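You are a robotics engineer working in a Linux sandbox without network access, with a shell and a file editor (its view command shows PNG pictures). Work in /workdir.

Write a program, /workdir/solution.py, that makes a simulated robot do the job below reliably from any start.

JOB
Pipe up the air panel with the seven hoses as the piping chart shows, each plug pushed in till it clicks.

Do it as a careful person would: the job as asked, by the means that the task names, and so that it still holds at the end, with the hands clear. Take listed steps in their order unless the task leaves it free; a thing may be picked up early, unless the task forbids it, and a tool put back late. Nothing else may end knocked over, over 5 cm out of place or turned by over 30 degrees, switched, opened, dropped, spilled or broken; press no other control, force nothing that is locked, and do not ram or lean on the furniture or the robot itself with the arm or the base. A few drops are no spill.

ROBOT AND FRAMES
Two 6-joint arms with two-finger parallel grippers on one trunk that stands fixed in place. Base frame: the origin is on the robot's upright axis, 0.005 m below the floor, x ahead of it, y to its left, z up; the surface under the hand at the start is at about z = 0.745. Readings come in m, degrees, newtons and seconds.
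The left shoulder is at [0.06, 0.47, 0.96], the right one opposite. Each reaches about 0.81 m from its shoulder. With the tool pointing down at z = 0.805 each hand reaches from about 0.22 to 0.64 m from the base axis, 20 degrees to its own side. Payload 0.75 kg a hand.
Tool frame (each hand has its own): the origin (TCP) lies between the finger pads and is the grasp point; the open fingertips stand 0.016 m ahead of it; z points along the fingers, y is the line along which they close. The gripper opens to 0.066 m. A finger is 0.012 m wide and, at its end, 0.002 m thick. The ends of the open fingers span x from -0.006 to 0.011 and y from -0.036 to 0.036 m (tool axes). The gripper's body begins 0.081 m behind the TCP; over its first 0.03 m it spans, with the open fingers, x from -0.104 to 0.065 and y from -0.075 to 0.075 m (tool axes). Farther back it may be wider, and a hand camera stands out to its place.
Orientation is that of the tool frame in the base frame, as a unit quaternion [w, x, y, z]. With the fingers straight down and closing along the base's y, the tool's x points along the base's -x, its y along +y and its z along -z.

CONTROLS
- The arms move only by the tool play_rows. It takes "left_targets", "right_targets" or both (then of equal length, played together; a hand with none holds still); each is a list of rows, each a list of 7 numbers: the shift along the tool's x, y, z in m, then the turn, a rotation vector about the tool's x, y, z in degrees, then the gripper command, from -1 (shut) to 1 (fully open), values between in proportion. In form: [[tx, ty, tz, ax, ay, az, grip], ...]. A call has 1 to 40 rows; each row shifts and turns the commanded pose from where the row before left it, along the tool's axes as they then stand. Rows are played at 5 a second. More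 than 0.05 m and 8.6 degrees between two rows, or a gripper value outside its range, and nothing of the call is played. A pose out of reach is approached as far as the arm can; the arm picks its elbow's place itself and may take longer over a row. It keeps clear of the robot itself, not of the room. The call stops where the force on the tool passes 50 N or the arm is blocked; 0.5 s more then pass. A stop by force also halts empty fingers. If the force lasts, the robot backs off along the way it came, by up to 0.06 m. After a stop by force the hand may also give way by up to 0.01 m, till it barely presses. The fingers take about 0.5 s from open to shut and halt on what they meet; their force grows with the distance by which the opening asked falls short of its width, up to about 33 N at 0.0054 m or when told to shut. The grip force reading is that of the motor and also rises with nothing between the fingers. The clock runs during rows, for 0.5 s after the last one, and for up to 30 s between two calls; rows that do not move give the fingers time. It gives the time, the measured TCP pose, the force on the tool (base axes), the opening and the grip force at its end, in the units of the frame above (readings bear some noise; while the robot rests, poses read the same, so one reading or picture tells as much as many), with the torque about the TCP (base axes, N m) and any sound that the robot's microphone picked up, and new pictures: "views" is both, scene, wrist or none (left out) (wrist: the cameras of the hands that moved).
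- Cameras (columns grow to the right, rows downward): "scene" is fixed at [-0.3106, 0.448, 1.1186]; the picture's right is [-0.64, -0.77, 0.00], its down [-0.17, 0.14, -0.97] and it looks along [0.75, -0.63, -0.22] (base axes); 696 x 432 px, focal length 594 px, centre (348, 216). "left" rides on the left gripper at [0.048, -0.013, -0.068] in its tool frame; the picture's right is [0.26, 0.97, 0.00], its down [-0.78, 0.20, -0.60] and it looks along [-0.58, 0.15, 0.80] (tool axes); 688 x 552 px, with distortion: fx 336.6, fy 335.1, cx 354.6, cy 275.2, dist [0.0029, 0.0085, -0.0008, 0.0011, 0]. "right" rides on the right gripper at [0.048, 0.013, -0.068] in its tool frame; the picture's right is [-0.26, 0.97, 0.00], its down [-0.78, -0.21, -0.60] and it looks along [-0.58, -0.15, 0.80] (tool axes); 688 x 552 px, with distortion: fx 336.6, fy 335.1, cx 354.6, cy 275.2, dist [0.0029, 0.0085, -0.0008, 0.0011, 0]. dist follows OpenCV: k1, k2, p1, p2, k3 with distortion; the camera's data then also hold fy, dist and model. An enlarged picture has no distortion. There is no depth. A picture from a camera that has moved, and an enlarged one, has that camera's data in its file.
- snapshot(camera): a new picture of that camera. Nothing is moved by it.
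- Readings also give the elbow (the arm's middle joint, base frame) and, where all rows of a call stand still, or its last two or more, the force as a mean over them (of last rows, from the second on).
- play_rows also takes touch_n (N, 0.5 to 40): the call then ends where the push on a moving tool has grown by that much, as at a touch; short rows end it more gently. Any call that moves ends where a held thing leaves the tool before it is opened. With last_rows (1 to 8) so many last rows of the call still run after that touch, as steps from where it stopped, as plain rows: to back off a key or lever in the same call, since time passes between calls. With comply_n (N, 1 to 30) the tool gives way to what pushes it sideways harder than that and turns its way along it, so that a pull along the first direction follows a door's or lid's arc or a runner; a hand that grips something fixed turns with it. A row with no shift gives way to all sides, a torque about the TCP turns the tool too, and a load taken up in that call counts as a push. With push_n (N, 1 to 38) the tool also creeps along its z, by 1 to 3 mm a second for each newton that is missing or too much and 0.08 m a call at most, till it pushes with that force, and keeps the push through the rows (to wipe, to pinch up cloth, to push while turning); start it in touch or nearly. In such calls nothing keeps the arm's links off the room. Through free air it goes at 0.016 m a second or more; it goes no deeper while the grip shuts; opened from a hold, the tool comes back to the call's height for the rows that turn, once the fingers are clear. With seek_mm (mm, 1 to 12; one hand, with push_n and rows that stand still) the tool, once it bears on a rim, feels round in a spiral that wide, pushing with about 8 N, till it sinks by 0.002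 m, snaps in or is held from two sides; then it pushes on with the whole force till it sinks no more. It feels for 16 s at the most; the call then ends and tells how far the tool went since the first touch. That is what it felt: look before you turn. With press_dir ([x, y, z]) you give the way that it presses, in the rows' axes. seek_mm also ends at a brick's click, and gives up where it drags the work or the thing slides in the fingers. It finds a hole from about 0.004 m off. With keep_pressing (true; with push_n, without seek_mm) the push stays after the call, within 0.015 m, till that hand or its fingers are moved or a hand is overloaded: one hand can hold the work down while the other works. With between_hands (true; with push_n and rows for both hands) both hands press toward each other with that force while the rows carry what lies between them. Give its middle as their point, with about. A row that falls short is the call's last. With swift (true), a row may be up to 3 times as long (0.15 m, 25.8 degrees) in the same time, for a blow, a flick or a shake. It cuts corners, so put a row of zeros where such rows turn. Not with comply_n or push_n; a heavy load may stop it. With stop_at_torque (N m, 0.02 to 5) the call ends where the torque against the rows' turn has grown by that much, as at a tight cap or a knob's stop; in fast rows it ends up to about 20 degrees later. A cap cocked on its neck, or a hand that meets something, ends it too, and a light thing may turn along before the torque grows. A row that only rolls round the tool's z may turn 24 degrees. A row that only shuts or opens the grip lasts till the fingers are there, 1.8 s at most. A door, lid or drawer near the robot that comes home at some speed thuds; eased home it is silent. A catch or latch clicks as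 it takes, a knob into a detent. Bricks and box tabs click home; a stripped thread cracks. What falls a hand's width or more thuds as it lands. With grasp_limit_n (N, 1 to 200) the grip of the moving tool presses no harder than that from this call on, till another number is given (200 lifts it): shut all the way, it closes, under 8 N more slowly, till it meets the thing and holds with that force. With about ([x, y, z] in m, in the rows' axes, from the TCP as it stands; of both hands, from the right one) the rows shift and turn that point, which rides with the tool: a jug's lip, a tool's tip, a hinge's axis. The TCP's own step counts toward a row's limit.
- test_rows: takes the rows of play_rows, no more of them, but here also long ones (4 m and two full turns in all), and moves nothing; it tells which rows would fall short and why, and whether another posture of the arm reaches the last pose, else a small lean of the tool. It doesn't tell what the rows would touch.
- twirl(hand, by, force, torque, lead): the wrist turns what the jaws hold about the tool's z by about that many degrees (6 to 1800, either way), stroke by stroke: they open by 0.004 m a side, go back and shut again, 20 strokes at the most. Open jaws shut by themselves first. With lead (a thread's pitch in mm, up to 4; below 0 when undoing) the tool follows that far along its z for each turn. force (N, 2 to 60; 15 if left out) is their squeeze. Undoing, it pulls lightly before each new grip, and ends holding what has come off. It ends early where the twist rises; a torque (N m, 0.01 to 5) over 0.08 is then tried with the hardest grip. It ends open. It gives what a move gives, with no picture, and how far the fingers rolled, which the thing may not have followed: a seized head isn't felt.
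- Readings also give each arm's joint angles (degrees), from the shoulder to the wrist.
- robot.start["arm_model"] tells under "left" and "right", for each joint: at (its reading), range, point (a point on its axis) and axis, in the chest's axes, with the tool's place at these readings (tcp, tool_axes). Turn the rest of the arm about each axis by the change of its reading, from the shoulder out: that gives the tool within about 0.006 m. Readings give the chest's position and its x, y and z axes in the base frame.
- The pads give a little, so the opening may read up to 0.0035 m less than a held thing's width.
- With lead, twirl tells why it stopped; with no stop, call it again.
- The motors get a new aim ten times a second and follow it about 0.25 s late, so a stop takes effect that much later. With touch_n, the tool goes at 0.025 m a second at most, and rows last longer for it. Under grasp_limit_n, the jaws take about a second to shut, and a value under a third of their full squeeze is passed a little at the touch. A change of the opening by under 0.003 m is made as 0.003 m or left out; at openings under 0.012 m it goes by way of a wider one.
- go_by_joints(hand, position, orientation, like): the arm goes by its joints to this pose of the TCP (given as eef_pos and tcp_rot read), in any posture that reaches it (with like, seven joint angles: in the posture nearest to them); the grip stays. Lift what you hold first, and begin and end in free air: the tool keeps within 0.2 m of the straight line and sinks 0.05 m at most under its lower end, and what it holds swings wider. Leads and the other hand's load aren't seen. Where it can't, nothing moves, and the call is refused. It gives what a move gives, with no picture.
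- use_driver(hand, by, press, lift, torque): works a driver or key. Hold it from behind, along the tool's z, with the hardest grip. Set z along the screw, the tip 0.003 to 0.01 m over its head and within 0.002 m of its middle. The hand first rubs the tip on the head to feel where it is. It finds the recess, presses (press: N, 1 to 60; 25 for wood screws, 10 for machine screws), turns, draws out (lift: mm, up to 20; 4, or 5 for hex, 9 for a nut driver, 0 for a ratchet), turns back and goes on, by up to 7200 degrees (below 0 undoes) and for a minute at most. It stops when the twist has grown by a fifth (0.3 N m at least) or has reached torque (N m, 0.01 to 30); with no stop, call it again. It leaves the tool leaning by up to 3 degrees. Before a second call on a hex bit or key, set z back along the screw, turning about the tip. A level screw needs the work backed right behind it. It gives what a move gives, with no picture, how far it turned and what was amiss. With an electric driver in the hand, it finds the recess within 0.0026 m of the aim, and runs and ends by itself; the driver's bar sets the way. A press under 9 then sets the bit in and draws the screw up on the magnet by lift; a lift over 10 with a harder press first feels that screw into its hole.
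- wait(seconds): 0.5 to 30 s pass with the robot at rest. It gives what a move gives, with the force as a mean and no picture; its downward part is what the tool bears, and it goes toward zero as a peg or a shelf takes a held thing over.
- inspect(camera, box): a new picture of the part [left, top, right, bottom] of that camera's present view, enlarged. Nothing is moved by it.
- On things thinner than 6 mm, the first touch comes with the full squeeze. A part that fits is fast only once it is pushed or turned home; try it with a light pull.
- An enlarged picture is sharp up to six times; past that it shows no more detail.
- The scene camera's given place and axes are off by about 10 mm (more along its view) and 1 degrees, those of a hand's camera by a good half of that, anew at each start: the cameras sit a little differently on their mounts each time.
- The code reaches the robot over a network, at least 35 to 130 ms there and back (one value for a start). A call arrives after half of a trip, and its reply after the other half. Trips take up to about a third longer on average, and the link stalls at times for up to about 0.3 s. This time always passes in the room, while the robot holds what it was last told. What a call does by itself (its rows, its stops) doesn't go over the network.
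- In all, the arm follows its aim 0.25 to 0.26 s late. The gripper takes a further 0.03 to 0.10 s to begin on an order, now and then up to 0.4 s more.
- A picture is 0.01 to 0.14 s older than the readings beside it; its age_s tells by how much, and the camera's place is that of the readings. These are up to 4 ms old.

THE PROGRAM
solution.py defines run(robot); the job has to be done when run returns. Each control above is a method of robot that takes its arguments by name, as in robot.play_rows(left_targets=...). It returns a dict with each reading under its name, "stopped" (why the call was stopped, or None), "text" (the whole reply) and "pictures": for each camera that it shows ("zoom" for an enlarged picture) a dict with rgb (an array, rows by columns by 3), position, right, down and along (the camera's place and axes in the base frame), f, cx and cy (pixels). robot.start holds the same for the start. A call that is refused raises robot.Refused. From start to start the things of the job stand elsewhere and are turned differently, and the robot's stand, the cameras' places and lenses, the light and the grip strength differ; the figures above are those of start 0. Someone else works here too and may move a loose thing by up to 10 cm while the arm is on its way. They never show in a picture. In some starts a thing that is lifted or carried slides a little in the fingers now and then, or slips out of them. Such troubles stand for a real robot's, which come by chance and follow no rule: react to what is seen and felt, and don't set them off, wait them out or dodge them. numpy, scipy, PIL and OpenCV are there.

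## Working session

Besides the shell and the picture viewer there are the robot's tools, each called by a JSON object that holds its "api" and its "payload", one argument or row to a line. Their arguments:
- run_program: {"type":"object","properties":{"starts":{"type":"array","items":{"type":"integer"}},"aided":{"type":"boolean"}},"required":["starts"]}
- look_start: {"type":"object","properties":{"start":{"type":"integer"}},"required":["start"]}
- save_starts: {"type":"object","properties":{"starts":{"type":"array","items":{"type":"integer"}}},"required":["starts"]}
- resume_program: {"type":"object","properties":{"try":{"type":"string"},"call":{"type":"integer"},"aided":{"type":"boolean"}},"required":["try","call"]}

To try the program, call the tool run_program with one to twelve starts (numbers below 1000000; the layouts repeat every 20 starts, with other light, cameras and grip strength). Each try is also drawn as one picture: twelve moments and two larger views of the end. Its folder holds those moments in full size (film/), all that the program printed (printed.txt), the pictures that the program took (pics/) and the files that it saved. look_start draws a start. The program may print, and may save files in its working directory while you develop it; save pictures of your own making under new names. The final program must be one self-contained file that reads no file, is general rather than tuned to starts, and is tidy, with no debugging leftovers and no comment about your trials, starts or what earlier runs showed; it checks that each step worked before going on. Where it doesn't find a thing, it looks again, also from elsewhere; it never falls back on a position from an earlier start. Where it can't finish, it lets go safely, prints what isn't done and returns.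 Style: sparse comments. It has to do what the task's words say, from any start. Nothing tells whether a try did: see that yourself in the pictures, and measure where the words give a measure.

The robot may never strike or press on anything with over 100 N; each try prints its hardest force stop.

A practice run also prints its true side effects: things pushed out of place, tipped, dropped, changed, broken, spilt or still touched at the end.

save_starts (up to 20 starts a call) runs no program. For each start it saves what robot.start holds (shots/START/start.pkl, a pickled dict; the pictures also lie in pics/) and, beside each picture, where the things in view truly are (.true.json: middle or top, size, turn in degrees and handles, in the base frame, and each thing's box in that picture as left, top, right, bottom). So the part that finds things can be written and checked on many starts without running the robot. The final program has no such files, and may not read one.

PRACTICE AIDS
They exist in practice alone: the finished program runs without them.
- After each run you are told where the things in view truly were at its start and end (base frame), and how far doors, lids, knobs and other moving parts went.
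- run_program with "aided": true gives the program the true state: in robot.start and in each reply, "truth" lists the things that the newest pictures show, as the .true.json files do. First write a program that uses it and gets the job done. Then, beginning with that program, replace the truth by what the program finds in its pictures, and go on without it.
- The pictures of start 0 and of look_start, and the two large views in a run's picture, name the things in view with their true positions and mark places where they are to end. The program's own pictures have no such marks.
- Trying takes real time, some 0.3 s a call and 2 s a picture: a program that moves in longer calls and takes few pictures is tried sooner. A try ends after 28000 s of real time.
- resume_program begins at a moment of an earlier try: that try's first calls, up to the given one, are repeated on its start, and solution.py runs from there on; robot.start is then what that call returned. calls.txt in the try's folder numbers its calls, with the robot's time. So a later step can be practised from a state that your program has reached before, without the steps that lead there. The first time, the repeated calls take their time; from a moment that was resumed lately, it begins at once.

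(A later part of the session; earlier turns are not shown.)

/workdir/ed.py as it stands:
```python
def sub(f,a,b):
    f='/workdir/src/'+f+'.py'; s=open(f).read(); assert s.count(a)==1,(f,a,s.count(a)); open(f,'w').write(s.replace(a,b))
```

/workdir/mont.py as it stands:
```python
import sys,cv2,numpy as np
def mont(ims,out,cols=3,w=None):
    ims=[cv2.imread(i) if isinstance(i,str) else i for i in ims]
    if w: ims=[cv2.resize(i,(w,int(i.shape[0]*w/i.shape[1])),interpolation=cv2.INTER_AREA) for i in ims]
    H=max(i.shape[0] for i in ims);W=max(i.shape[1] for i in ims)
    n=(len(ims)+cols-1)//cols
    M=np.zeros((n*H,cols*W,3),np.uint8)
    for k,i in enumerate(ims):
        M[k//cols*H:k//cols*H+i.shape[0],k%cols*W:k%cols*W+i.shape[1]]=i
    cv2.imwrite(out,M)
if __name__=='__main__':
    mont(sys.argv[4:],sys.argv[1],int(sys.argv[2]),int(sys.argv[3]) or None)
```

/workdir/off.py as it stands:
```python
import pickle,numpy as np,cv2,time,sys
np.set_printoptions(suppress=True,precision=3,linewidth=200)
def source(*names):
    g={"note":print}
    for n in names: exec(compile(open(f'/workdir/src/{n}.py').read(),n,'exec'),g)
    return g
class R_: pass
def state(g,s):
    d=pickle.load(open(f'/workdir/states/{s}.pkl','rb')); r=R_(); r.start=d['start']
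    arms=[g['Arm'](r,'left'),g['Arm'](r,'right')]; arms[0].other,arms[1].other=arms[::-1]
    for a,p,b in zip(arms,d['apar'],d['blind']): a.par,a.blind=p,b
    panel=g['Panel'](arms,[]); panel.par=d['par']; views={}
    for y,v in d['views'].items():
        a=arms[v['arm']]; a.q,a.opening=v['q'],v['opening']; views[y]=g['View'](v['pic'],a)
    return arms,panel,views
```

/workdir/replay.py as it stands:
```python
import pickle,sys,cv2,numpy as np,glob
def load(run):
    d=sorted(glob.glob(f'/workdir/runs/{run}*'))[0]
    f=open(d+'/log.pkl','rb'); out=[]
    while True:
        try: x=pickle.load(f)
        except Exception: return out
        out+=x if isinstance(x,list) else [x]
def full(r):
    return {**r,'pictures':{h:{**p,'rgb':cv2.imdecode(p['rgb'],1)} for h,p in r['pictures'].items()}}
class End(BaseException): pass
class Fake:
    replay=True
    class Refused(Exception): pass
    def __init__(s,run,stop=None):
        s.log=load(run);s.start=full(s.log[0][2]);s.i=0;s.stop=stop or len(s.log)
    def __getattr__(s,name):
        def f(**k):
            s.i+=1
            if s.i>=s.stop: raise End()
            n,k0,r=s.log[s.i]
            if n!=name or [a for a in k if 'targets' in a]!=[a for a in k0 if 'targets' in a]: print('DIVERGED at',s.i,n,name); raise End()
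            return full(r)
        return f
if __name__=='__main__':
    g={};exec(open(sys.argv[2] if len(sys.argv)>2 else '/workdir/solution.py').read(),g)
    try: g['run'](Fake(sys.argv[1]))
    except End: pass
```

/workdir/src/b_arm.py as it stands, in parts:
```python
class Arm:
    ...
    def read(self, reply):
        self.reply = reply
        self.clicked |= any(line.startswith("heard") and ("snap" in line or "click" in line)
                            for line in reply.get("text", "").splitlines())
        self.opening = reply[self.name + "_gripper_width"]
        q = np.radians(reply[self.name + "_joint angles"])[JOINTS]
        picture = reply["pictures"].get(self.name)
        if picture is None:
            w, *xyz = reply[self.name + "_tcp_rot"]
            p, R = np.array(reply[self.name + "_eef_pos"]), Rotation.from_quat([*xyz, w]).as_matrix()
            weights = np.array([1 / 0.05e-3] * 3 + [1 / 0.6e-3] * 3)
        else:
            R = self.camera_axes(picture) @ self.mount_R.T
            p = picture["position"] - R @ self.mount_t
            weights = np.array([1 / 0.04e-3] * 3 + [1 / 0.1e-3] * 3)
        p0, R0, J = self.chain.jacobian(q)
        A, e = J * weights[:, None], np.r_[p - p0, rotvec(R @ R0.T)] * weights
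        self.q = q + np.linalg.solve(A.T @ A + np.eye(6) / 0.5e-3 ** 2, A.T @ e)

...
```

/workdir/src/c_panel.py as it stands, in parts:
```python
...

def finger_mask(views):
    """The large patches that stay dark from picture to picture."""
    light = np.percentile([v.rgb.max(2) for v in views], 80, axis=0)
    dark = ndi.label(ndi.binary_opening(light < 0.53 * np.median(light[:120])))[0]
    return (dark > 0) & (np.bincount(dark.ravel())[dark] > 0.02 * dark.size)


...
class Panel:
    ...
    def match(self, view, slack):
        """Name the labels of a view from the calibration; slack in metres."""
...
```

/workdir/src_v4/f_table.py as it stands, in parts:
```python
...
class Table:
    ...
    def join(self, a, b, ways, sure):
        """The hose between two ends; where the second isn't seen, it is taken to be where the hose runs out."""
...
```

View /tmp/m.png

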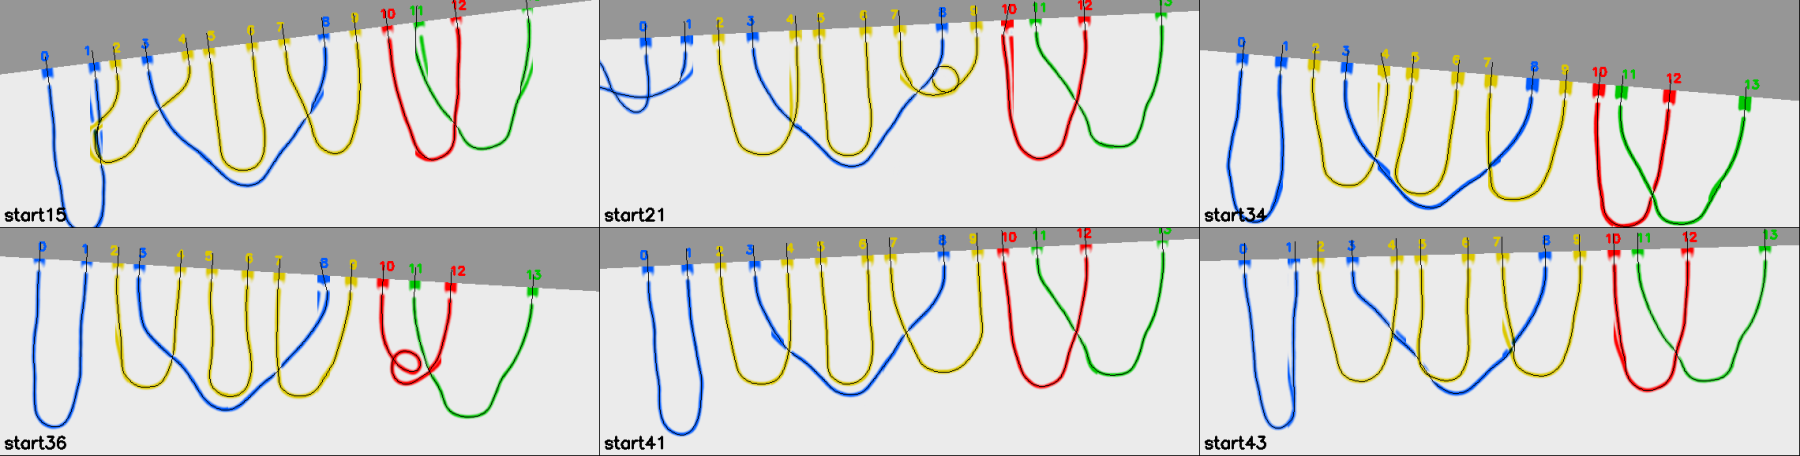

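View /tmp/p.png

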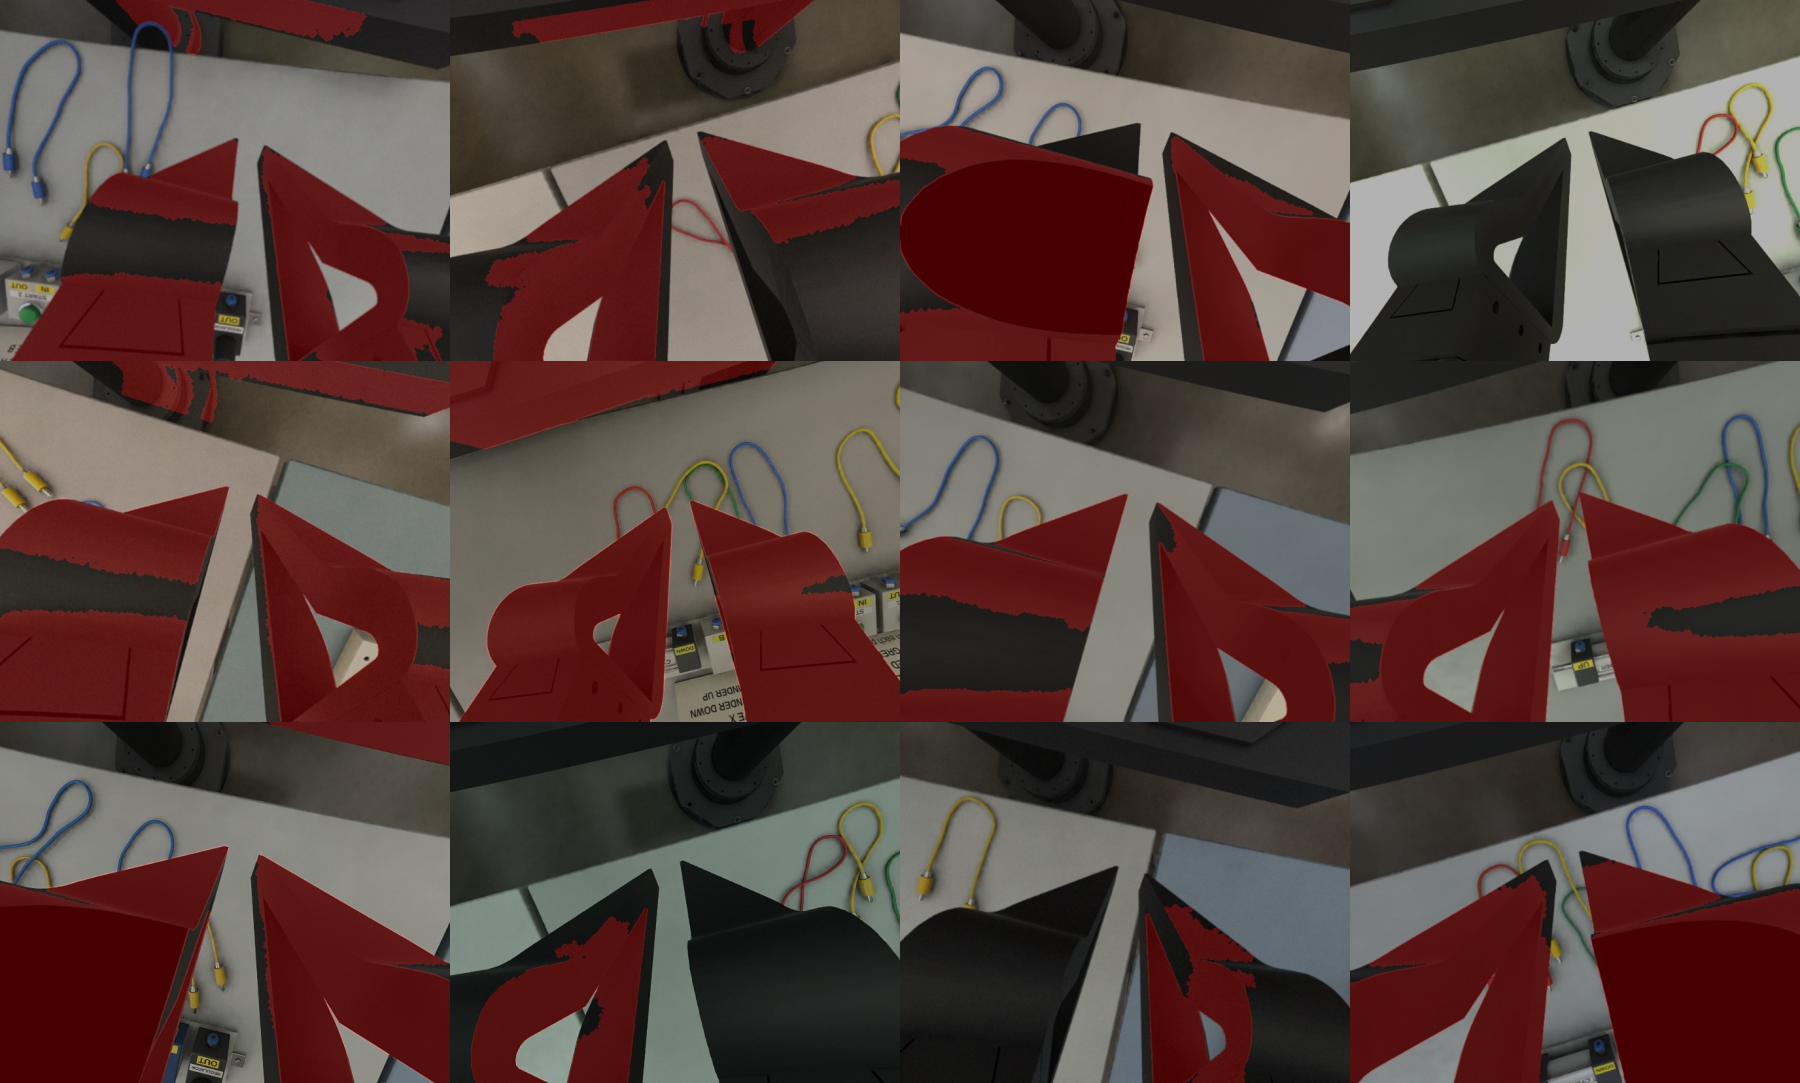

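```bash
cd /workdir && python - <<'E'
from ed import sub
sub('c_panel', "light < 0.53 * np.median(light[:120])", "light < 0.54 * np.percentile(light[:300], 80)")
from off import *
import replay,types
from mont import mont
g=source('a_base','b_arm','c_panel'); ims=[]
for s in (15,21,34,36,41,43):
    L=replay.load(f'028_start{s}')[:46]
    for h in ('left','right'):
        for test in (lambda w:w<.014, lambda w:w>.06):
            vs=[types.SimpleNamespace(rgb=replay.full(r)['pictures'][h]['rgb']) for n,k,r in L[1:] if h in r['pictures'] and test(r[h+'_gripper_width'])]
            m=g['finger_mask'](vs)
            ims.append(cv2.resize(np.uint8(vs[0].rgb[...,::-1]*.7+m[...,None]*[0,0,70]),None,fx=.45,fy=.45))
mont(ims,'/tmp/p.png',6)
E
grep -vE 'consider|order' runs/028_start15/dbg.txt | sed -n 5,75p | cut -c1-130
```

```text
panel [536.37 459.52 784.67   7.17  96.8 ]
STEP 1 89 call 45 connect blue [382. 302.] -10 to 0 left 10 0 sure 80
  loose [-0.48 -0.68 -1.21] turn 1.4 tilt 1.8 q 0.94
  down [0.23 0.01 0.49]   width 0.0117 26.2
  hold [-0.54  0.22 11.38] pitch 9.0 q 0.92 0.0117
  hold [-0.4   0.16 11.08] pitch 9.1 q 0.74 0.0117
  roll -0.0 bore None
  peck [0.  0.5] [-1.16 -0.33  0.49] [ 3.1  -1.05 -0.97]
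   F 7 [ 3.3  -1.1  -1.11] [0, 1] 0.0 [-13.5, -1.0, 2.6]  
   F 11 [ 3.32 -1.23 -1.14] [0, 1] 0.0 [-14.6, -0.1, 0.8]  
   F 13 [ 5.11 -1.07 -0.48] [0, 1] 0.0 [-16.4, -0.7, 0.4]  
   F 11 [ 5.61 -0.83 -0.62] [0, 1] 0.0 [-17.2, -0.4, 0.0]  
   F 14 [ 9.81 -1.18  1.92] [0, 3.5] 0.0 [-15.2, -1.2, 1.1]  
   F 16 [17.44 -1.55  5.5 ] [-3, 1.5] 0.0 [-15.0, 2.2, 3.0]  
GONE 0
STEP 2 137 call 72 connect blue [500. 454.] 5 to 0 left 10 0 sure 99
  loose [-2.34  1.22 -0.56] turn -0.7 tilt 1.0 q 0.94
  down [-1.72 -0.87 -0.57]   width 0.0117 25.8
  hold [-1.82 -0.   11.66] pitch 5.7 q 0.7 0.0117
  hold [-2.11  0.22 11.55] pitch 9.4 q 0.81 0.0117
  roll -0.0 bore None
  peck [0.  0.5] [-2.09  0.03 -0.01] [ 4.67  0.85 -1.  ]
   F 7 [8.22 1.07 0.25] [0, 1] 0.0 [-7.6, -0.4, -1.5]  
   F 11 [11.21  0.87  0.58] [0, 1] 0.0 [-15.0, -1.7, 0.4]  
   F 14 [15.19  0.91  1.82] [0, 3.5] 0.0 [-17.3, -0.9, -3.7]  
   F 16 [16.5   0.78  2.1 ] [-3, 1.5] 0.0 [-15.4, 2.3, -1.0]  
   F 17 [17.62  1.09  2.5 ] [0, -1.5] 0.0 [-14.4, -1.9, 0.8]  
STEP 3 180.9 call 99 press 0 left 
  sits 10.539837871591306 [ 1.22 -0.23] 0.98 -0.0
  width 0.0055 26.1
   F 11 [10.91  0.39 -0.67] [0, 1] 0.0 [-13.5, -1.0, -0.4]  
   F 14 [11.99  0.69 -0.62] [0, 3.5] 0.0 [-17.7, -2.3, -1.6] click 
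STEP 4 202 call 111 connect blue [402. 276.] -60 to 1 left 10 0 sure 99
  loose [-0.41  0.43 -1.16] turn 1.9 tilt 2.2 q 0.87
  down [0.4  0.19 0.33]   width 0.0113 26.5
  hold [ 0.04  0.1  10.81] pitch 10.2 q 0.87 0.0113
  hold [ 0.05  0.09 10.81] pitch 9.9 q 0.91 0.0113
  roll -0.0 bore None
  peck [0.  0.5] [-0.81 -0.68  0.44] [ 3.72 -0.3   0.35]
   F 7 [ 6.38 -0.04  1.02] [0, 1] 0.0 [-6.5, 0.0, -1.6]  
   F 11 [ 8.16 -0.05  1.98] [0, 1] 0.0 [-13.1, 0.7, 0.7]  
   F 14 [ 9.43 -0.07  2.27] [0, 3.5] 0.0 [-18.3, -0.8, -1.5]  
   F 16 [11.25 -0.2   2.55] [-3, 1.5] 0.0 [-19.2, 1.0, -0.6]  
   F 17 [15.55  0.01  2.25] [0, -1.5] 0.0 [-17.1, -1.1, -0.9]  
   F 18 [18.94  0.2   3.36] [3, 1.5] 0.0 [-16.5, -3.5, -3.0]  
STEP 5 247.4 call 138 press 1 left 
  sits 9.308272443153754 [ 0.24 -0.17] 0.96 -0.0
  width 0.0051 26.1
   F 11 [ 8.52  0.34 -1.06] [0, 1] 0.0 [-13.7, -1.0, 0.5]  
   F 14 [ 9.56  0.12 -0.47] [0, 3.5] 0.0 [-20.3, -1.1, -0.7]  
   F 16 [10.89 -0.97 -0.42] [-3, 1.5] 0.0 [-19.2, 0.7, -0.1] click 
STEP 6 275 call 154 connect blue [441. 153.] 15 to 3 left 15 0 sure 99
  loose [-0.78 -1.45 -0.39] turn 0.4 tilt 0.9 q 0.94
  down [-0.5   0.2   0.98]   down [-0.52  0.09  0.99]   width 0.0117 25.6
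  hold [-0.49  0.28 12.39] pitch 14.5 q 0.88 0.0117
  hold [-0.3   0.17 11.97] pitch 15.1 q 0.91 0.0117
  roll -0.0 bore None
  peck [0.  0.5] [-1.52 -0.12  0.51] [ 3.56 -0.56  0.12]
   F 7 [ 7.95 -0.8   0.85] [0, 1] 0.0 [-6.6, 0.1, -2.1]  
   F 11 [ 9.71 -0.72  1.12] [0, 1] 0.0 [-15.1, 0.7, 0.3]  
   F 14 [11.4  -0.6   1.36] [0, 3.5] 0.0 [-16.9, 0.0, -1.7]  
   F 16 [14.94 -0.88  1.87] [-3, 1.5] 0.0 [-18.3, 2.5, -1.4]  
   F 17 [17.72 -0.71  1.68] [0, -1.5] 0.0 [-18.5, -0.7, 1.2] click 
STEP 7 320 call 181 connect blue [423. 103.] -60 to 8 left 15 0 sure 99
  loose [ 1.1  -0.56 -0.68] turn 0.0 tilt 2.3 q 0.91
  down [0.38 0.77 1.19]   down [0.59 0.68 1.21]   width 0.0117 26.5
  hold [-0.31  0.21 12.05] pitch 13.7 q 0.87 0.0113
  hold [-0.24  0.2  11.89] pitch 13.7 q 0.91 0.0117
  roll -18.0 bore None
  peck [0.  0.5] [-1.8  -0.1   0.79] [ 3.45 -0.21  0.5 ]
   F 7 [ 7.12 -0.22  1.66] [0, 1] 0.0 [-8.5, 1.1, -1.5]  
```

View /tmp/p.png

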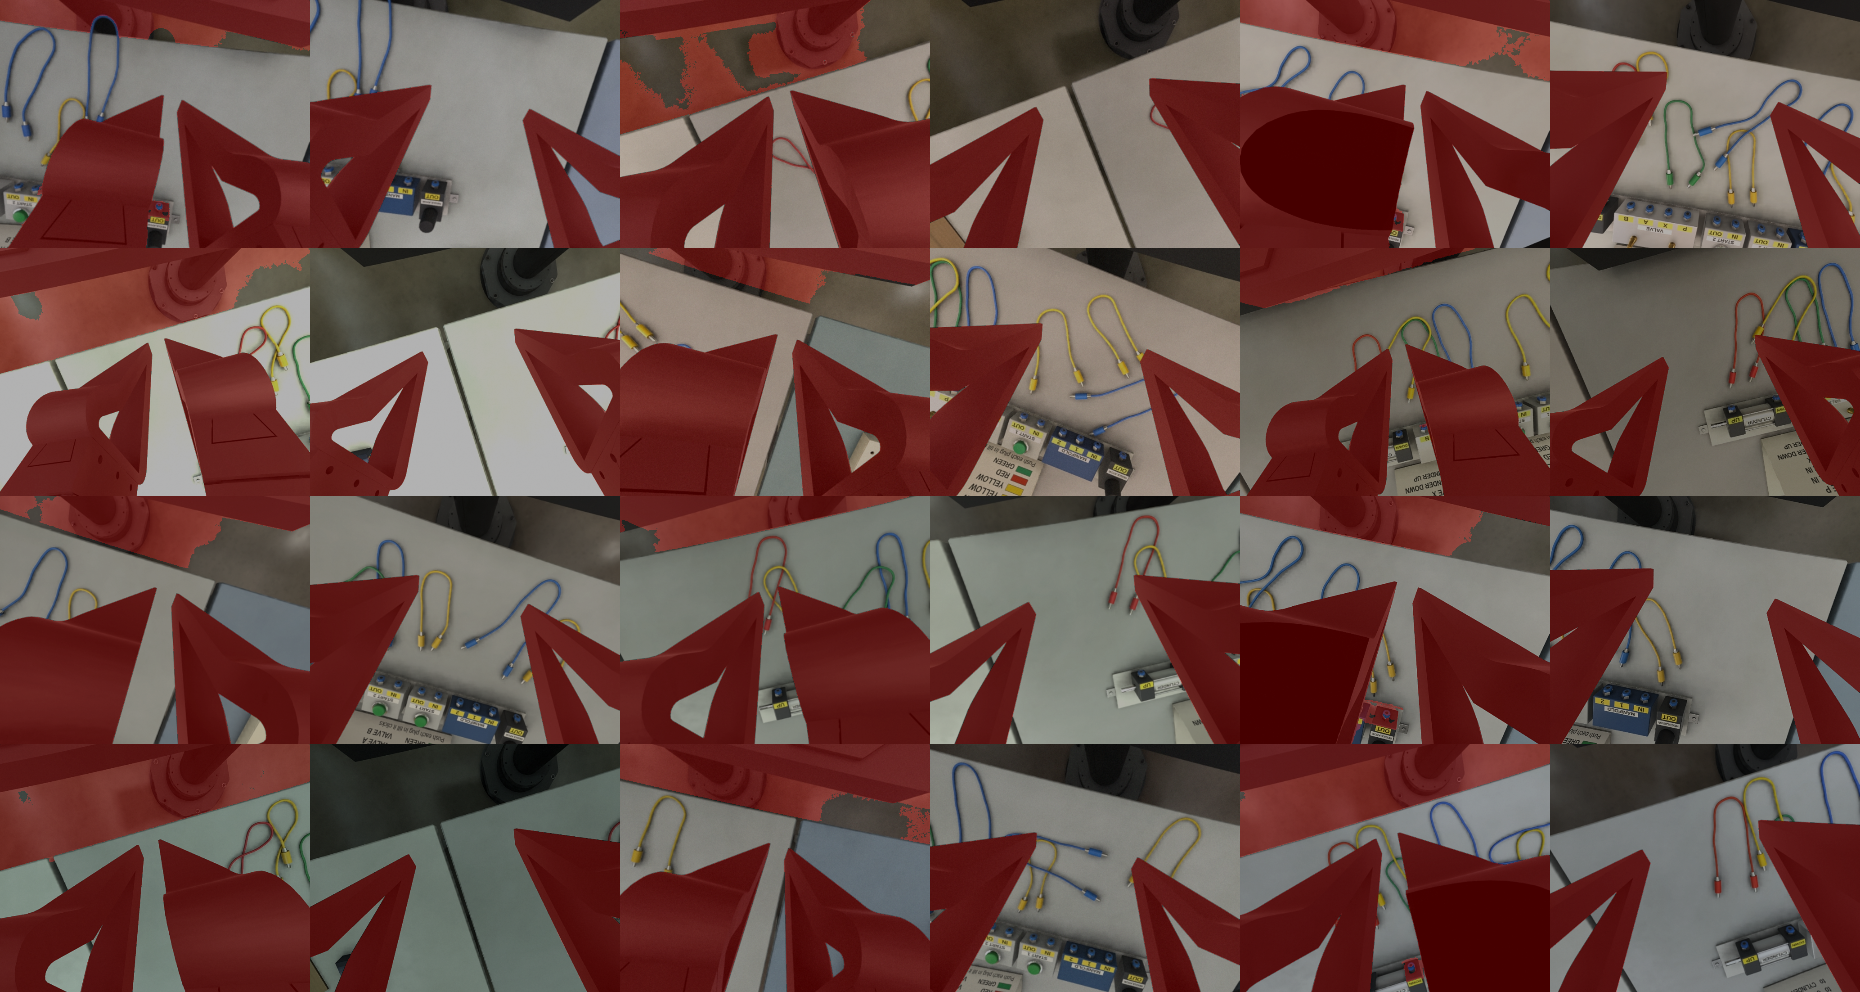

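```bash
cd /workdir && python - <<'E'
import glob,re,collections
c=collections.Counter()
for f in sorted(glob.glob('runs/02[1278]_*/dbg.txt')):
    L=open(f).read().splitlines()
    for i,l in enumerate(L):
        if 'peck' in l:
            seq=[];j=i+1
            while L[j].startswith('   F'):
                m=re.match(r'\s+F (\d+) \[\s*(\S+)',L[j]); seq.append((int(m[1]),float(m[2]),'click' in L[j])); j+=1
            k='quick' if seq and seq[0][1]>5.3 else 'late'
            c[k]+=1
            if k=='late': print(f[5:16],l[7:].replace('  ',' ')[-22:],' '.join(f'{a}:{b:.1f}'+'*'*s for a,b,s in seq)[:110],'|',L[j][:14])
print(c)
E
```

```text
021_start12 42] [ 3.07 0.77 -0.03] 7:4.9 11:7.4 11:8.2 14:8.4 16:8.8 17:12.3* |   order [[3, 8
021_start12 0.77] [3.03 0.56 0.11] 7:5.0 11:7.7 11:8.3 14:8.6 16:8.9 17:9.8 18:10.5 19:11.8 20:12.6 21:14.7 22:15.9 23:17.1 24:17.7* |   order [[11, 
021_start12 23] [ 3.21 -0.09 0.11] 7:5.1 11:7.2 11:7.6 14:7.7 16:8.0 17:10.0 18:11.3 19:14.1 20:14.5 21:15.9 22:18.3 | STEP 21 978.3 
021_start14 .14] [ 3.76 0.3 -0.35] 7:5.3 11:7.8 11:9.0 14:9.1 16:9.0 17:9.5 18:9.7 19:9.8 20:10.0 21:9.9 22:10.2 23:10.5 24:13.3* | STEP 8 443.6 c
021_start14 3] [ 3.24 -0.06 -0.45] 7:5.1 11:7.7 11:8.8 14:9.4 16:11.3 | STEP 15 799.4 
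021_start14 .43] [ 2.6 -0.23 0.41] 7:4.1 11:6.4 11:7.7 14:8.4 16:9.1 17:10.6 18:12.7* |   order [[12, 
021_start14 08] [ 3.24 -0.4  0.21] 7:4.3 11:6.6 11:6.9 14:8.5 16:8.5 17:9.6 18:10.4 19:12.1* |   order [[11, 
021_start14 1] [ 2.79 -0.13 -0.27] 7:5.2 11:7.1 11:7.9 14:8.8 16:10.4 17:13.1* | END real 1349 
021_start15 19] [-1.25 2.86 -3.59] 7:-0.9 |   hold [ 1.1  
021_start15  ] [ 3.19 -1.21 -0.06] 7:4.4 11:7.1 11:8.5 14:10.0 16:14.5* | END real 1354 
021_start16 59] [ 3.3  0.28 -0.59] 7:5.2 11:7.6 11:8.8 14:10.4 16:12.7* |   order [[1, 0
021_start16 3] [ 3.76 -0.06 -0.47] 7:5.3 11:7.9 11:8.9 14:9.5 16:9.8 17:10.4 18:13.3* |   order [[13, 
021_start16 2] [ 2.85 -0.33 -0.24] 7:5.3 11:6.9 11:7.5 14:9.4 16:11.1* |   order [[11, 
021_start16 35] [ 2.77 -0.23 0.16] 7:4.3 11:6.0 11:7.4 14:7.7 16:8.3 17:10.0 18:11.1* |   order [[8, 3
021_start16 4 ] [ 3.62 -0.09 0.25] 7:5.1 11:7.0 11:7.7 14:8.4 16:9.3 17:10.8 18:12.5* |   order [[10, 
021_start16 46] [ 2.74 -0.11 0.13] 7:5.2 11:6.8 11:7.3 14:9.3 16:12.3* | END real 1401 
021_start17 48] [ 3.2 -0.02 -0.48] 7:4.6 11:6.7 11:7.8 14:9.1 16:10.4 17:11.9 18:13.6* |   order [[8, 3
021_start17 0.38] [2.91 0.29 0.04] 7:4.6 11:7.2 11:7.5 14:8.2 16:8.4 17:8.9 18:11.5* |   order [[2, 4
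021_start17 82] [ 3.24 -0.08 0.57] 7:4.7 11:6.4 11:7.5 14:8.7 16:9.2 17:9.4 18:10.7 19:12.5* |   order [[2, 4
021_start17 0.49] [2.97 0.11 0.11] 7:5.0 11:7.0 11:8.3 14:8.7 16:10.9 17:12.1* |   order [[2, 4
021_start17 .13] [ 3.35 0.1 -0.05] 7:4.5 11:5.5 11:7.1 14:8.1 16:8.8 17:9.3 18:9.8 19:9.7 20:9.8 21:9.9 22:11.6 23:13.5* |   order [[1, 0
021_start17 2 ] [ 3.35 0.27 -0.45] 7:5.3 11:7.4 11:8.3 14:8.9 16:10.2 17:11.6 18:13.1* |   order [[0, 1
021_start18 18] [ 3.05 -0.4  0.08] 7:4.6 11:7.3 11:8.7 14:9.2 16:10.4 17:12.9* |   order [[7, 9
021_start18 56] [ 3.34 -0.23 0.11] 7:5.1 11:7.4 11:8.3 14:8.5 16:9.4 17:9.7 18:10.3 19:10.6 20:10.6 21:10.8 22:12.9* |   order [[10, 
021_start18 28] [ 2.92 -0.05 0.11] 7:4.7 11:6.8 11:7.7 14:9.2 16:9.7 17:11.2 18:13.3* |   order [[12, 
021_start18 15] [ 3.57 -0.35 0.43] 7:4.5 11:6.4 11:7.0 14:7.1 16:7.2 17:7.4 18:7.4 19:7.5 20:7.7 21:7.7 22:7.6 | STEP 23 1084.1
021_start18 44] [ 3.35 -0.42 0.14] 7:4.8 11:7.1 11:7.7 14:8.1 16:8.1 17:9.3 18:9.3 19:9.3 20:9.3 21:9.5 22:10.0 23:10.4 24:12.2 25:12.7 26:14.6 2 | STEP 25 1190.3
021_start20 6] [ 3.77 -0.09 -0.1 ] 7:3.8 11:3.8 13:3.9 |   hold [-1.39 
021_start20 86] [ 3.42 0.16 -0.15] 7:4.9 11:6.8 11:7.7 14:9.0 16:9.2 17:10.0 18:10.1 19:10.3 20:10.5 21:10.8 22:10.8 23:11.2 24:11.2 25:11.2 26:1 | STEP 5 299.6 c
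021_start22 9] [ 3.45 -0.72 -0.34] 7:5.2 11:7.5 11:8.7 14:9.9 16:12.3* |   order [[7, 9
021_start22 17] [ 2.98 -0.27 0.13] 7:4.5 11:6.5 11:7.5 14:8.5 16:9.7 17:12.3* |   order [[2, 4
021_start22 34] [ 3.86 0.37 -0.52] 7:5.1 11:8.2 11:9.6 14:11.6 16:14.1* |   order [[2, 4
022_start27 49] [ 3.74 -0.27 0.19] 7:5.2 11:7.3 11:8.7 14:9.4 16:9.7 17:11.6 18:13.9* |   order [[3, 8
022_start27  ] [ 3.66 -0.17 -0.26] 7:4.8 11:6.6 11:7.8 14:9.1 16:9.6 17:12.0* |   order [[9, 7
022_start27 66] [ 3.68 -0.01 0.1 ] 7:5.2 11:7.3 11:8.6 14:9.4 16:12.3* |   order [[11, 
022_start27 8] [ 3.34 -0.45 -0.02] 7:5.3 11:7.1 11:7.9 14:8.3 16:9.1 17:10.3 18:10.8 19:12.8* |   order [[12, 
022_start27 62] [ 3.09 -0.27 0.5 ] 7:4.5 11:6.8 11:8.0 14:8.8 16:9.3 17:10.9 18:13.2* |   order [] opt
022_start33 4 ] [ 2.88 0.03 -0.24] 7:5.1 11:7.3 11:7.5 14:7.8 16:8.5 17:9.0 18:9.9 19:12.2* |   order [[11, 
022_start33 28] [ 3.21 0.01 -0.28] 7:4.5 11:6.1 11:7.5 14:8.2 16:8.6 17:10.3 18:11.9* |   order [[2, 4
022_start33 03] [ 3.51 -0.14 0.02] 7:5.2 11:6.2 11:7.2 14:8.2 16:10.0 17:12.1* |   order [[12, 
022_start33 94] [ 3.34 -0.8  0.58] 7:4.9 11:7.1 11:7.6 14:8.4 16:8.9 17:10.4 18:12.8* |   order [[2, 4
022_start33 2 ] [ 3.75 -0.85 0.55] 7:5.0 11:7.5 11:8.3 14:8.7 16:10.4 17:11.9* |   order [[2, 4
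022_start33 74] [ 2.51 -0.37 0.82] 7:3.9 11:6.0 11:7.0 14:8.2 16:8.9 17:10.0 18:11.6* |   order [[7, 9
022_start33 09] [ 2.98 -0.51 0.7 ] 7:5.0 11:6.4 11:7.3 14:8.2 16:8.6 17:10.5 18:12.4* |   order [] opt
022_start37 0.14] [3.48 0.04 0.46] 7:5.2 11:6.9 11:7.8 14:8.0 16:8.4 17:9.6 18:10.9 19:10.8 20:10.8 21:12.2 22:13.9* |   order [[9, 7
022_start37 0.91] [3.58 0.42 0.17] 7:5.1 11:7.1 11:8.4 14:8.8 16:8.9 17:9.3 18:9.8 19:10.8 20:12.3 21:13.2 22:13.6 23:15.7* |   order [[2, 4
022_start37 21] [ 2.56 0.24 -0.09] 7:4.3 11:6.5 11:7.4 14:8.2 16:8.7 17:8.8 18:9.2 19:10.7 20:11.5 21:12.8* |   order [] opt
022_start38 23] [ 3.82 -0.17 0.52] 7:5.2 11:7.5 11:8.4 14:8.9 16:9.0 17:10.2 18:12.9 19:15.1 20:16.0 21:16.5 22:17.6 | STEP 17 798.1 
022_start39 .21] [ 2.97 0.3 -0.05] 7:4.7 11:7.5 11:8.4 14:8.5 16:9.0 17:10.4 18:12.5 19:12.9 20:13.9 21:14.3* |   order [[0, 1
022_start39 53] [ 1.96 0.84 -0.31] 7:4.0 11:7.7 11:8.7 14:9.0 16:11.0 17:13.8* |   order [[12, 
022_start40 18] [ 2.19 0.53 -0.38] 7:5.1 11:8.3 11:9.1 14:9.7 16:13.8* |   order [[5, 6
022_start40 0.3 ] [3.07 0.58 0.16] 7:4.9 11:8.4 11:9.0 14:9.4 16:10.1 17:13.5* |   order [[0, 1
022_start40 1] [ 3.11 -0.12 -0.44] 7:3.9 11:5.4 11:6.6 14:9.8 16:11.4 17:15.1* |   order [[3, 8
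022_start40 0.93] [2.86 0.12 0.05] 7:4.1 11:7.7 11:8.9 14:9.7 16:12.5* |   order [[3, 8
022_start40 37] [ 3.17 0.05 -0.02] 7:4.9 11:7.4 11:8.3 14:9.8 16:13.6* |   order [[2, 4
022_start40 0.09] [2.95 0.36 0.15] 7:4.8 11:7.7 11:8.4 14:8.9 16:9.3 17:13.5* |   order [[10, 
022_start40  0.35] [3.  0.26 0.26] 7:4.7 11:6.9 11:8.4 14:9.2 16:11.5 17:13.8* |   order [[13, 
022_start40 .97] [ 2.67 -0.  0.21] 7:3.9 11:6.4 11:7.8 14:8.5 16:9.2 17:10.2 18:12.4* |   order [[11, 
022_start40 7 ] [ 3.23 0.38 -0.06] 7:4.9 11:7.8 11:8.6 14:9.0 16:9.2 17:10.4 18:10.5 19:10.7 20:13.3* |   order [] opt
022_start42 69] [ 3.28 0.18 -0.04] 7:5.2 11:7.0 11:8.3 14:10.3 16:10.4 17:12.3* |   order [[7, 9
022_start42 06] [ 3.79 0.07 -0.45] 7:4.5 11:7.3 11:8.7 14:9.6 16:9.7 17:10.1 18:10.1 19:10.4 20:11.0 21:13.1* |   order [[0, 1
022_start42 1] [ 3.48 -0.28 -0.13] 7:4.8 11:6.7 11:7.6 14:8.6 16:8.6 17:10.3 18:11.9* |   order [[12, 
022_start42 4] [ 2.68 -0.52 -0.12] 7:4.4 11:5.5 11:7.1 14:7.9 16:8.2 17:9.4 18:9.5 19:9.5 20:10.4 21:10.9 22:11.0 23:11.4 24:12.0* |   order [[13, 
022_start42 7] [ 3.02 -0.32 -0.55] 7:4.9 11:6.8 11:7.8 14:8.6 16:9.1 17:10.5 18:12.8* |   order [[11, 
022_start42 4] [ 2.45 -0.73 -0.3 ] 7:3.9 11:6.0 11:7.9 14:8.4 16:8.3 17:8.8 18:9.0 19:8.9 20:10.4 21:10.8 22:12.6* |   order [] opt
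027_start21 3] [ 2.33 -0.97 -1.6 ] 7:2.6 11:2.7 13:2.7 |   hold [ 1.54 
027_start21 5] [ 1.77 -0.05 -2.91] 7:2.1 |   hold [ 1.66 
027_start21 6] [ 1.66 -1.48 -3.38] 7:2.0 |   hold [ 1.75 
027_start21 42] [ 1.68 1.23 -3.15] 7:2.1 |   hold [ 1.76 
027_start21 4] [ 1.47 -2.69 -1.26] 7:1.6 |   hold [ 1.79 
027_start21 7] [ 2.69 -1.35 -1.92] 7:2.9 11:2.9 13:3.1 |   hold [ 1.21 
027_start21 38] [ 2.67 0.34 -0.48] 7:3.1 11:3.3 13:3.2 |   hold [ 1.01 
027_start21  ] [ 1.83 -0.35 -3.48] 7:2.4 |   hold [ 1.25 
027_start21 4] [ 1.31 -2.27 -1.31] 7:1.5 |   hold [ 1.11 
027_start21 85] [ 0.7 -1.09 -0.42] 7:1.0 |   hold [ 1.15 
027_start21 4] [ 1.34 -1.13 -2.9 ] 7:1.6 |   hold [ 1.17 
027_start21  ] [ 1.01 -0.58 -0.7 ] 7:1.1 |   hold [ 1.23 
027_start21 9] [ 1.31 -0.37 -1.99] 7:1.6 |   hold [ 1.2  
027_start21 2] [ 0.81 -0.83 -0.94] 7:1.3 |   hold [ 1.17 
027_start21 9] [ 1.16 -1.54 -3.23] 7:1.2 |   hold [ 1.33 
027_start21 63] [ 0.44 0.78 -1.03] 7:0.6 |   hold [ 1.18 
027_start21 8] [ 1.29 -3.05 -0.44] 7:1.4 |   hold [ 1.31 
027_start21 02] [ 0.85 -2.58 0.26] 7:1.1 | TROUBLE the pl
027_start21 9] [ 0.84 -1.73 -2.49] 7:1.2 |   hold [ 2.2  
027_start21 8] [ 0.79 -2.93 -2.48] 7:1.1 |   hold [ 2.06 
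027_start21 03] [ 1.08 -1.9 -2.43] 7:1.2 |   hold [ 2.06 
027_start21 1] [ 0.88 -0.64 -0.72] 7:1.0 |   hold [ 2.05 
027_start21 16] [ 0.88 -3.25 0.08] 7:1.0 |   hold [ 2.09 
027_start21 26] [ 0.82 -2.59 0.17] 7:0.8 | TROUBLE the pl
027_start21 8] [ 0.67 -1.25 -1.51] 7:0.7 |   hold [ 1.9  
027_start21 9] [ 1.23 -1.43 -0.71] 7:1.4 |   hold [ 1.88 
027_start21 24] [ 2.68 -1.29 -3. ] 7:4.7 |   hold [ 1.87 
027_start21 6 ] [ 1.14 -0.3 -0.56] 7:1.4 |   hold [ 1.89 
027_start21 7] [ 1.03 -4.37 -0.94] 7:1.1 |   hold [ 1.89 
027_start21 77] [ 1.05 -1.81 1.69] 7:1.1 | TROUBLE the pl
027_start21 2] [ 0.61 -3.13 -1.32] 7:1.1 |   hold [ 1.99 
027_start21 29] [ 0.65 -2.91 0.03] 7:0.8 |   hold [ 1.96 
027_start21 8] [ 1.17 -1.31 -2.59] 7:1.9 |   hold [ 1.96 
027_start21 32] [ 0.7 -0.44 -1.13] 7:1.1 |   hold [ 1.97 
027_start21 2] [ 0.67 -4.06 -0.75] 7:0.7 |   hold [ 2.01 
027_start21 72] [ 0.83 -1.66 0.42] 7:1.0 | TROUBLE the pl
027_start21  ] [ 0.96 -1.81 -1.47] 7:1.0 |   hold [ 1.55 
027_start23 0.06] [3.17 0.27 0.14] 7:4.8 11:6.8 11:8.2 14:9.3 16:9.8 17:10.5 18:11.5 19:13.0* |   order [[3, 8
027_start23 7] [ 3.43 -0.44 -0.47] 7:4.9 11:6.0 11:7.8 14:9.1 16:9.8 17:10.3 18:11.4 19:12.5 20:14.2* |   order [[2, 4
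027_start23  0.04] [3.39 0.3 0.36] 7:4.9 11:6.8 11:7.9 14:8.7 16:9.2 17:9.6 18:11.0 19:11.2 20:12.7* |   order [[9, 7
027_start23 33] [ 3.58 0.39 -0.1 ] 7:4.7 11:6.6 11:8.2 14:8.8 16:9.1 17:9.5 18:11.1 19:13.0* |   order [[2, 4
027_start23  0.37] [3.27 0.5 0.04] 7:4.9 11:7.5 11:9.2 14:9.4 16:10.6 17:12.0 18:13.7* |   order [[2, 4
027_start23 26] [ 3.34 0.23 -0.02] 7:4.8 11:7.1 11:8.5 14:9.1 16:10.8 17:13.1* |   order [[12, 
027_start23 .97] [ 3.07 0.4 -0.09] 7:5.1 11:6.5 11:7.8 14:8.9 16:9.6 17:10.7 18:13.1* |   order [[12, 
027_start23 04] [ 3.2  0.27 -0.05] 7:4.9 11:6.9 11:8.1 14:9.0 16:10.4 17:10.8 18:12.4* |   order [] opt
027_start24 84] [ 3.28 0.35 -0.3 ] 7:5.1 11:7.9 11:9.3 14:9.9 16:12.2 17:14.3* |   order [[1, 0
027_start24 0.53] [3.76 0.27 0.02] 7:5.1 11:8.1 11:9.1 14:10.3 16:12.5* |   order [[7, 9
027_start24 0.81] [2.91 0.22 0.13] 7:4.7 11:7.7 11:8.9 14:9.1 16:9.6 17:13.5* |   order [[6, 5
027_start24 96] [ 2.87 -0.2  0.01] 7:4.8 11:7.1 11:8.5 14:9.4 16:12.9* |   order [[8, 3
027_start24 0.2 ] [2.72 0.09 0.46] 7:4.8 11:7.2 11:8.2 14:8.8 16:9.9 17:11.9* |   order [[4, 2
027_start25 06] [ 3.46 0.08 -0.61] 7:5.3 11:7.2 11:7.9 14:8.9 16:9.3 17:11.0 18:13.0* |   order [] opt
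027_start26 4] [ 1.54 -0.15 -0.38] 7:5.2 11:7.6 11:8.6 14:9.7 16:12.4* |   order [[3, 8
027_start26 0.06] [3.47 0.42 0.45] 7:5.0 11:7.1 11:7.7 14:9.0 16:9.4 17:9.6 18:10.3 19:11.2 20:12.6* |   order [[9, 7
027_start26 0.2 ] [3.49 0.21 0.73] 7:4.5 11:7.2 11:8.5 14:9.9 16:12.8* |   order [[4, 2
027_start26 17] [ 0.76 0.01 -0.56] 7:1.0 |   hold [-0.17 
027_start26 8 ] [ 2.94 -0.15 0.59] 7:5.2 11:6.8 11:7.8 14:8.8 16:9.1 17:11.2 18:13.0* |   order [[4, 2
027_start26 32] [ 2.85 -0.09 0.09] 7:4.5 11:7.4 11:8.4 14:8.6 16:9.0 17:9.4 18:9.1 | STEP 14 668.1 
027_start26  0.53] [2.87 0.25 1. ] 7:4.6 11:7.4 11:7.9 14:8.7 16:9.1 17:10.4 18:12.8* |   order [[13, 
027_start26 0.14] [3.78 0.48 0.42] 7:5.2 11:7.6 11:8.7 14:9.6 16:10.5 17:12.1 18:14.0* |   order [] opt
027_start28 44] [ 0.87 1.98 -2.97] 7:1.1 |   hold [-2.5  
027_start28 19] [ 2.63 -0.03 0.31] 7:5.2 11:6.6 11:7.7 14:8.5 16:10.1 17:13.0* |   order [[12, 
027_start28  ] [ 2.03 -0.94 -0.49] 7:2.2 |   hold [ 1.34 
027_start30  0.69] [2.9 0.23 0.08] 7:4.1 11:6.2 11:7.3 14:8.1 16:8.9 17:9.4 18:13.0* |   order [[3, 8
027_start30 03] [ 3.02 -0.1  0.22] 7:5.0 11:6.3 11:7.6 14:8.6 16:9.7 17:12.3* |   order [[4, 2
027_start30 7] [ 2.74 -0.14 -0.52] 7:4.0 11:7.2 11:8.7 14:9.7 16:14.0* |   order [[2, 4
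027_start30 95] [ 3.31 -0.35 0.17] 7:4.8 11:8.4 11:10.9 14:14.5* |   order [[11, 
027_start31 59] [ 2.78 -0.2  0.42] 7:4.5 11:6.9 11:9.0 14:10.4 16:12.0 17:14.7* |   order [[1, 0
027_start31 76] [ 3.17 0.03 -0.35] 7:4.8 11:7.6 11:8.7 14:9.2 16:9.6 17:11.1 18:12.6* |   order [[5, 6
027_start31 0.11] [4.05 0.05 0.24] 7:5.1 11:6.4 11:7.5 14:8.4 16:9.5 17:11.2 18:13.0* |   order [[5, 6
027_start31 59] [ 2.89 -0.28 0.19] 7:4.2 11:5.8 11:6.9 14:8.2 16:8.6 17:9.1 18:10.7 19:12.5* |   order [[5, 6
027_start31 0.45] [2.48 0.09 0.26] 7:4.0 11:5.8 11:6.1 14:8.1 16:8.9 17:9.7 18:10.8 19:13.1* |   order [[4, 2
027_start31 .11] [ 2.4 -0.08 0.02] 7:5.2 11:7.3 11:8.0 14:8.7 16:9.2 17:11.1 18:12.3* |   order [[2, 4
027_start32  0. ] [3.27 0.23 0.13] 7:4.8 11:7.5 11:8.3 14:9.2 16:11.6 17:13.4* |   order [[5, 6
027_start32 2] [ 3.35 -0.01 -0.32] 7:5.3 11:7.4 14:7.9 16:8.3 17:9.0 18:10.4 19:10.4 20:10.5 21:10.5 22:10.9 23:11.7 24:11.9 25:13.1 26:13.2 27:1 | STEP 5 249.6 c
027_start32 5] [ 3.19 -0.26 -0.06] 7:4.7 11:7.0 11:8.2 14:9.1 16:10.2 17:12.5* |   order [[11, 
027_start32 97] [ 3.3 -0.13 -0.08] 7:5.2 11:6.4 11:7.4 14:7.9 16:8.2 17:8.6 18:9.2 19:9.3 20:10.4 21:11.2 22:13.2* |   order [[12, 
028_start15 49] [ 3.1 -1.05 -0.97] 7:3.3 11:3.3 13:5.1 11:5.6 14:9.8 16:17.4 | GONE 0
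028_start21 0.21] [ 3.  0.6 -2.53] 7:4.2 11:6.0 11:6.3 14:6.4 16:6.4 17:6.7 18:6.7 19:6.8 20:6.9 21:7.1 22:7.2 23:7.0 24:7.3 25:14.3* |   order [[0, 1
028_start21 03] [ 2.6 -0.76 -0.72] 7:2.8 11:2.8 13:2.8 |   hold [ 2.63 
028_start21 5] [ 1.43 -0.11 -1.14] 7:1.7 |   hold [ 2.61 
028_start21 2] [ 1.44 -0.01 -2.14] 7:1.9 |   hold [ 2.66 
028_start21 34] [ 1.79 0.71 -3.02] 7:4.3 11:6.8 11:6.9 14:7.6 16:7.7 17:7.8 18:7.9 19:10.2 20:13.8* |   order [[4, 2
028_start34 02] [ 3.03 -0.02 0.29] 7:4.9 11:7.2 11:8.4 14:9.1 16:9.6 17:11.8 18:13.7* |   order [[1, 0
028_start34 0.21] [2.48 0.16 0.15] 7:2.8 11:2.9 13:6.0 11:7.9 14:9.5 16:10.0 17:10.4 18:12.4 19:13.6* |   order [[8, 3
028_start34 0.68] [2.89 0.13 0.22] 7:4.2 11:6.5 11:7.8 14:8.9 16:9.1 17:9.7 18:11.1 19:13.2* |   order [[3, 8
028_start34 .38] [ 2.05 0.9 -0.5 ] 7:4.9 11:7.7 11:8.1 14:9.5 16:11.1 17:12.0* |   order [[9, 7
028_start34 1] [ 3.58 -0.17 -0.1 ] 7:4.8 11:7.3 11:8.5 14:9.0 16:9.8 17:11.4 18:12.8* |   order [[10, 
028_start34 .68] [ 3.7 -0.2 -0.02] 7:5.1 11:7.5 11:8.6 14:9.1 16:9.7 17:10.9 18:13.6* |   order [[12, 
028_start34  0.7 ] [2.33 0.3 0.2 ] 7:4.2 11:6.3 11:7.8 14:9.1 16:11.2 17:13.3* |   order [[13, 
028_start34  0.35] [3.4 0.06 0.12] 7:4.9 11:6.8 11:7.8 14:8.4 16:8.6 17:9.1 18:9.3 19:9.3 20:9.3 21:10.7 22:11.9 23:13.6* |   order [[11, 
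028_start36 18] [ 2.44 0.63 -0.57] 7:3.8 11:7.8 11:9.1 14:10.5 16:11.9 17:16.2* |   order [[4, 2
028_start36 14] [ 3.24 0.17 -1.04] 7:4.8 11:7.8 11:8.7 14:9.0 16:9.5 17:9.8 18:10.2 19:10.2 20:10.3 21:10.6 22:11.2 23:13.4* |   order [[1, 0
028_start36 3] [ 3.89 -0.04 -0.04] 7:5.1 11:7.1 11:8.2 14:8.5 16:9.0 17:9.5 18:9.8 19:9.8 20:9.9 21:9.9 22:10.0 23:11.8 24:13.6* |   order [[11, 
028_start36 0.33] [3.21 0.24 0.33] 7:4.8 11:7.1 11:7.8 14:8.1 16:8.3 17:8.8 18:8.9 19:8.9 20:8.9 21:9.0 22:9.1 23:9.1 24:9.2 25:9.4 26:13.2* |   order [[8, 3
028_start36 0.57] [2.86 0.09 0.45] 7:4.5 11:7.1 11:8.0 14:8.4 16:9.1 17:11.4 18:13.0* |   order [[10, 
028_start36 21] [ 2.96 -0.22 0.07] 7:5.2 11:6.6 11:7.4 14:7.9 16:8.5 17:9.0 18:9.2 19:9.2 20:9.4 21:11.1 22:13.3* |   order [[10, 
028_start41 0.05] [3.76 0.06 0.84] 7:5.1 11:7.0 11:8.5 14:8.5 16:8.6 17:8.8 18:8.7 19:9.0 20:9.6 21:9.7 22:10.3 23:11.8 24:11.9 25:11.8 26:12.1 2 | STEP 7 365.0 c
028_start41 0.43] [3.74 0.37 0.59] 7:5.2 11:7.5 11:8.2 14:8.4 16:9.5 17:9.8 18:10.3 19:10.4 20:10.5 21:10.8 22:11.1 23:11.7 24:12.8 25:13.4* |   order [[3, 8
028_start41 19] [ 3.55 0.17 -0.44] 7:5.2 11:6.9 11:8.5 14:9.5 16:9.7 17:10.7 18:12.3 19:13.7* |   order [[0, 1
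028_start41 1.28] [3.34 0.11 0.16] 7:4.9 11:7.3 11:8.7 14:11.4 16:13.4* |   order [] opt
028_start43 .53] [ 3.  -0.16 0.34] 7:4.4 11:7.0 11:8.6 14:9.5 16:10.5 17:13.8* |   order [[3, 8
028_start43 45] [ 2.91 -0.42 0.07] 7:4.3 11:6.5 11:7.8 14:9.0 16:11.1 17:13.0* |   order [[2, 4
028_start43 15] [ 2.68 0.09 -0.01] 7:4.3 11:5.2 13:7.0 11:7.9 14:8.3 16:8.9 17:11.2 18:12.9* |   order [[5, 6
028_start43 02] [ 3.71 0.19 -0.7 ] 7:4.9 11:7.0 11:8.7 14:10.0 16:10.5 17:12.2 18:14.4* |   order [[11, 
028_start43 0.73] [2.93 0.07 0.11] 7:4.5 11:7.0 11:8.0 14:8.6 16:9.9 17:10.8 18:11.5 19:11.7 20:13.0* |   order [[11, 
028_start43 0.01] [3.31 0.23 0.14] 7:4.6 11:7.1 11:8.4 14:9.4 16:10.2 17:11.8 18:13.6* |   order [[10, 
028_start43 1.05] [3.76 1.18 0.92] 7:4.9 11:7.2 11:8.7 14:10.1 16:11.3 17:12.4 18:12.6 19:14.4* |   order [] opt
Counter({'quick': 338, 'late': 172})
```

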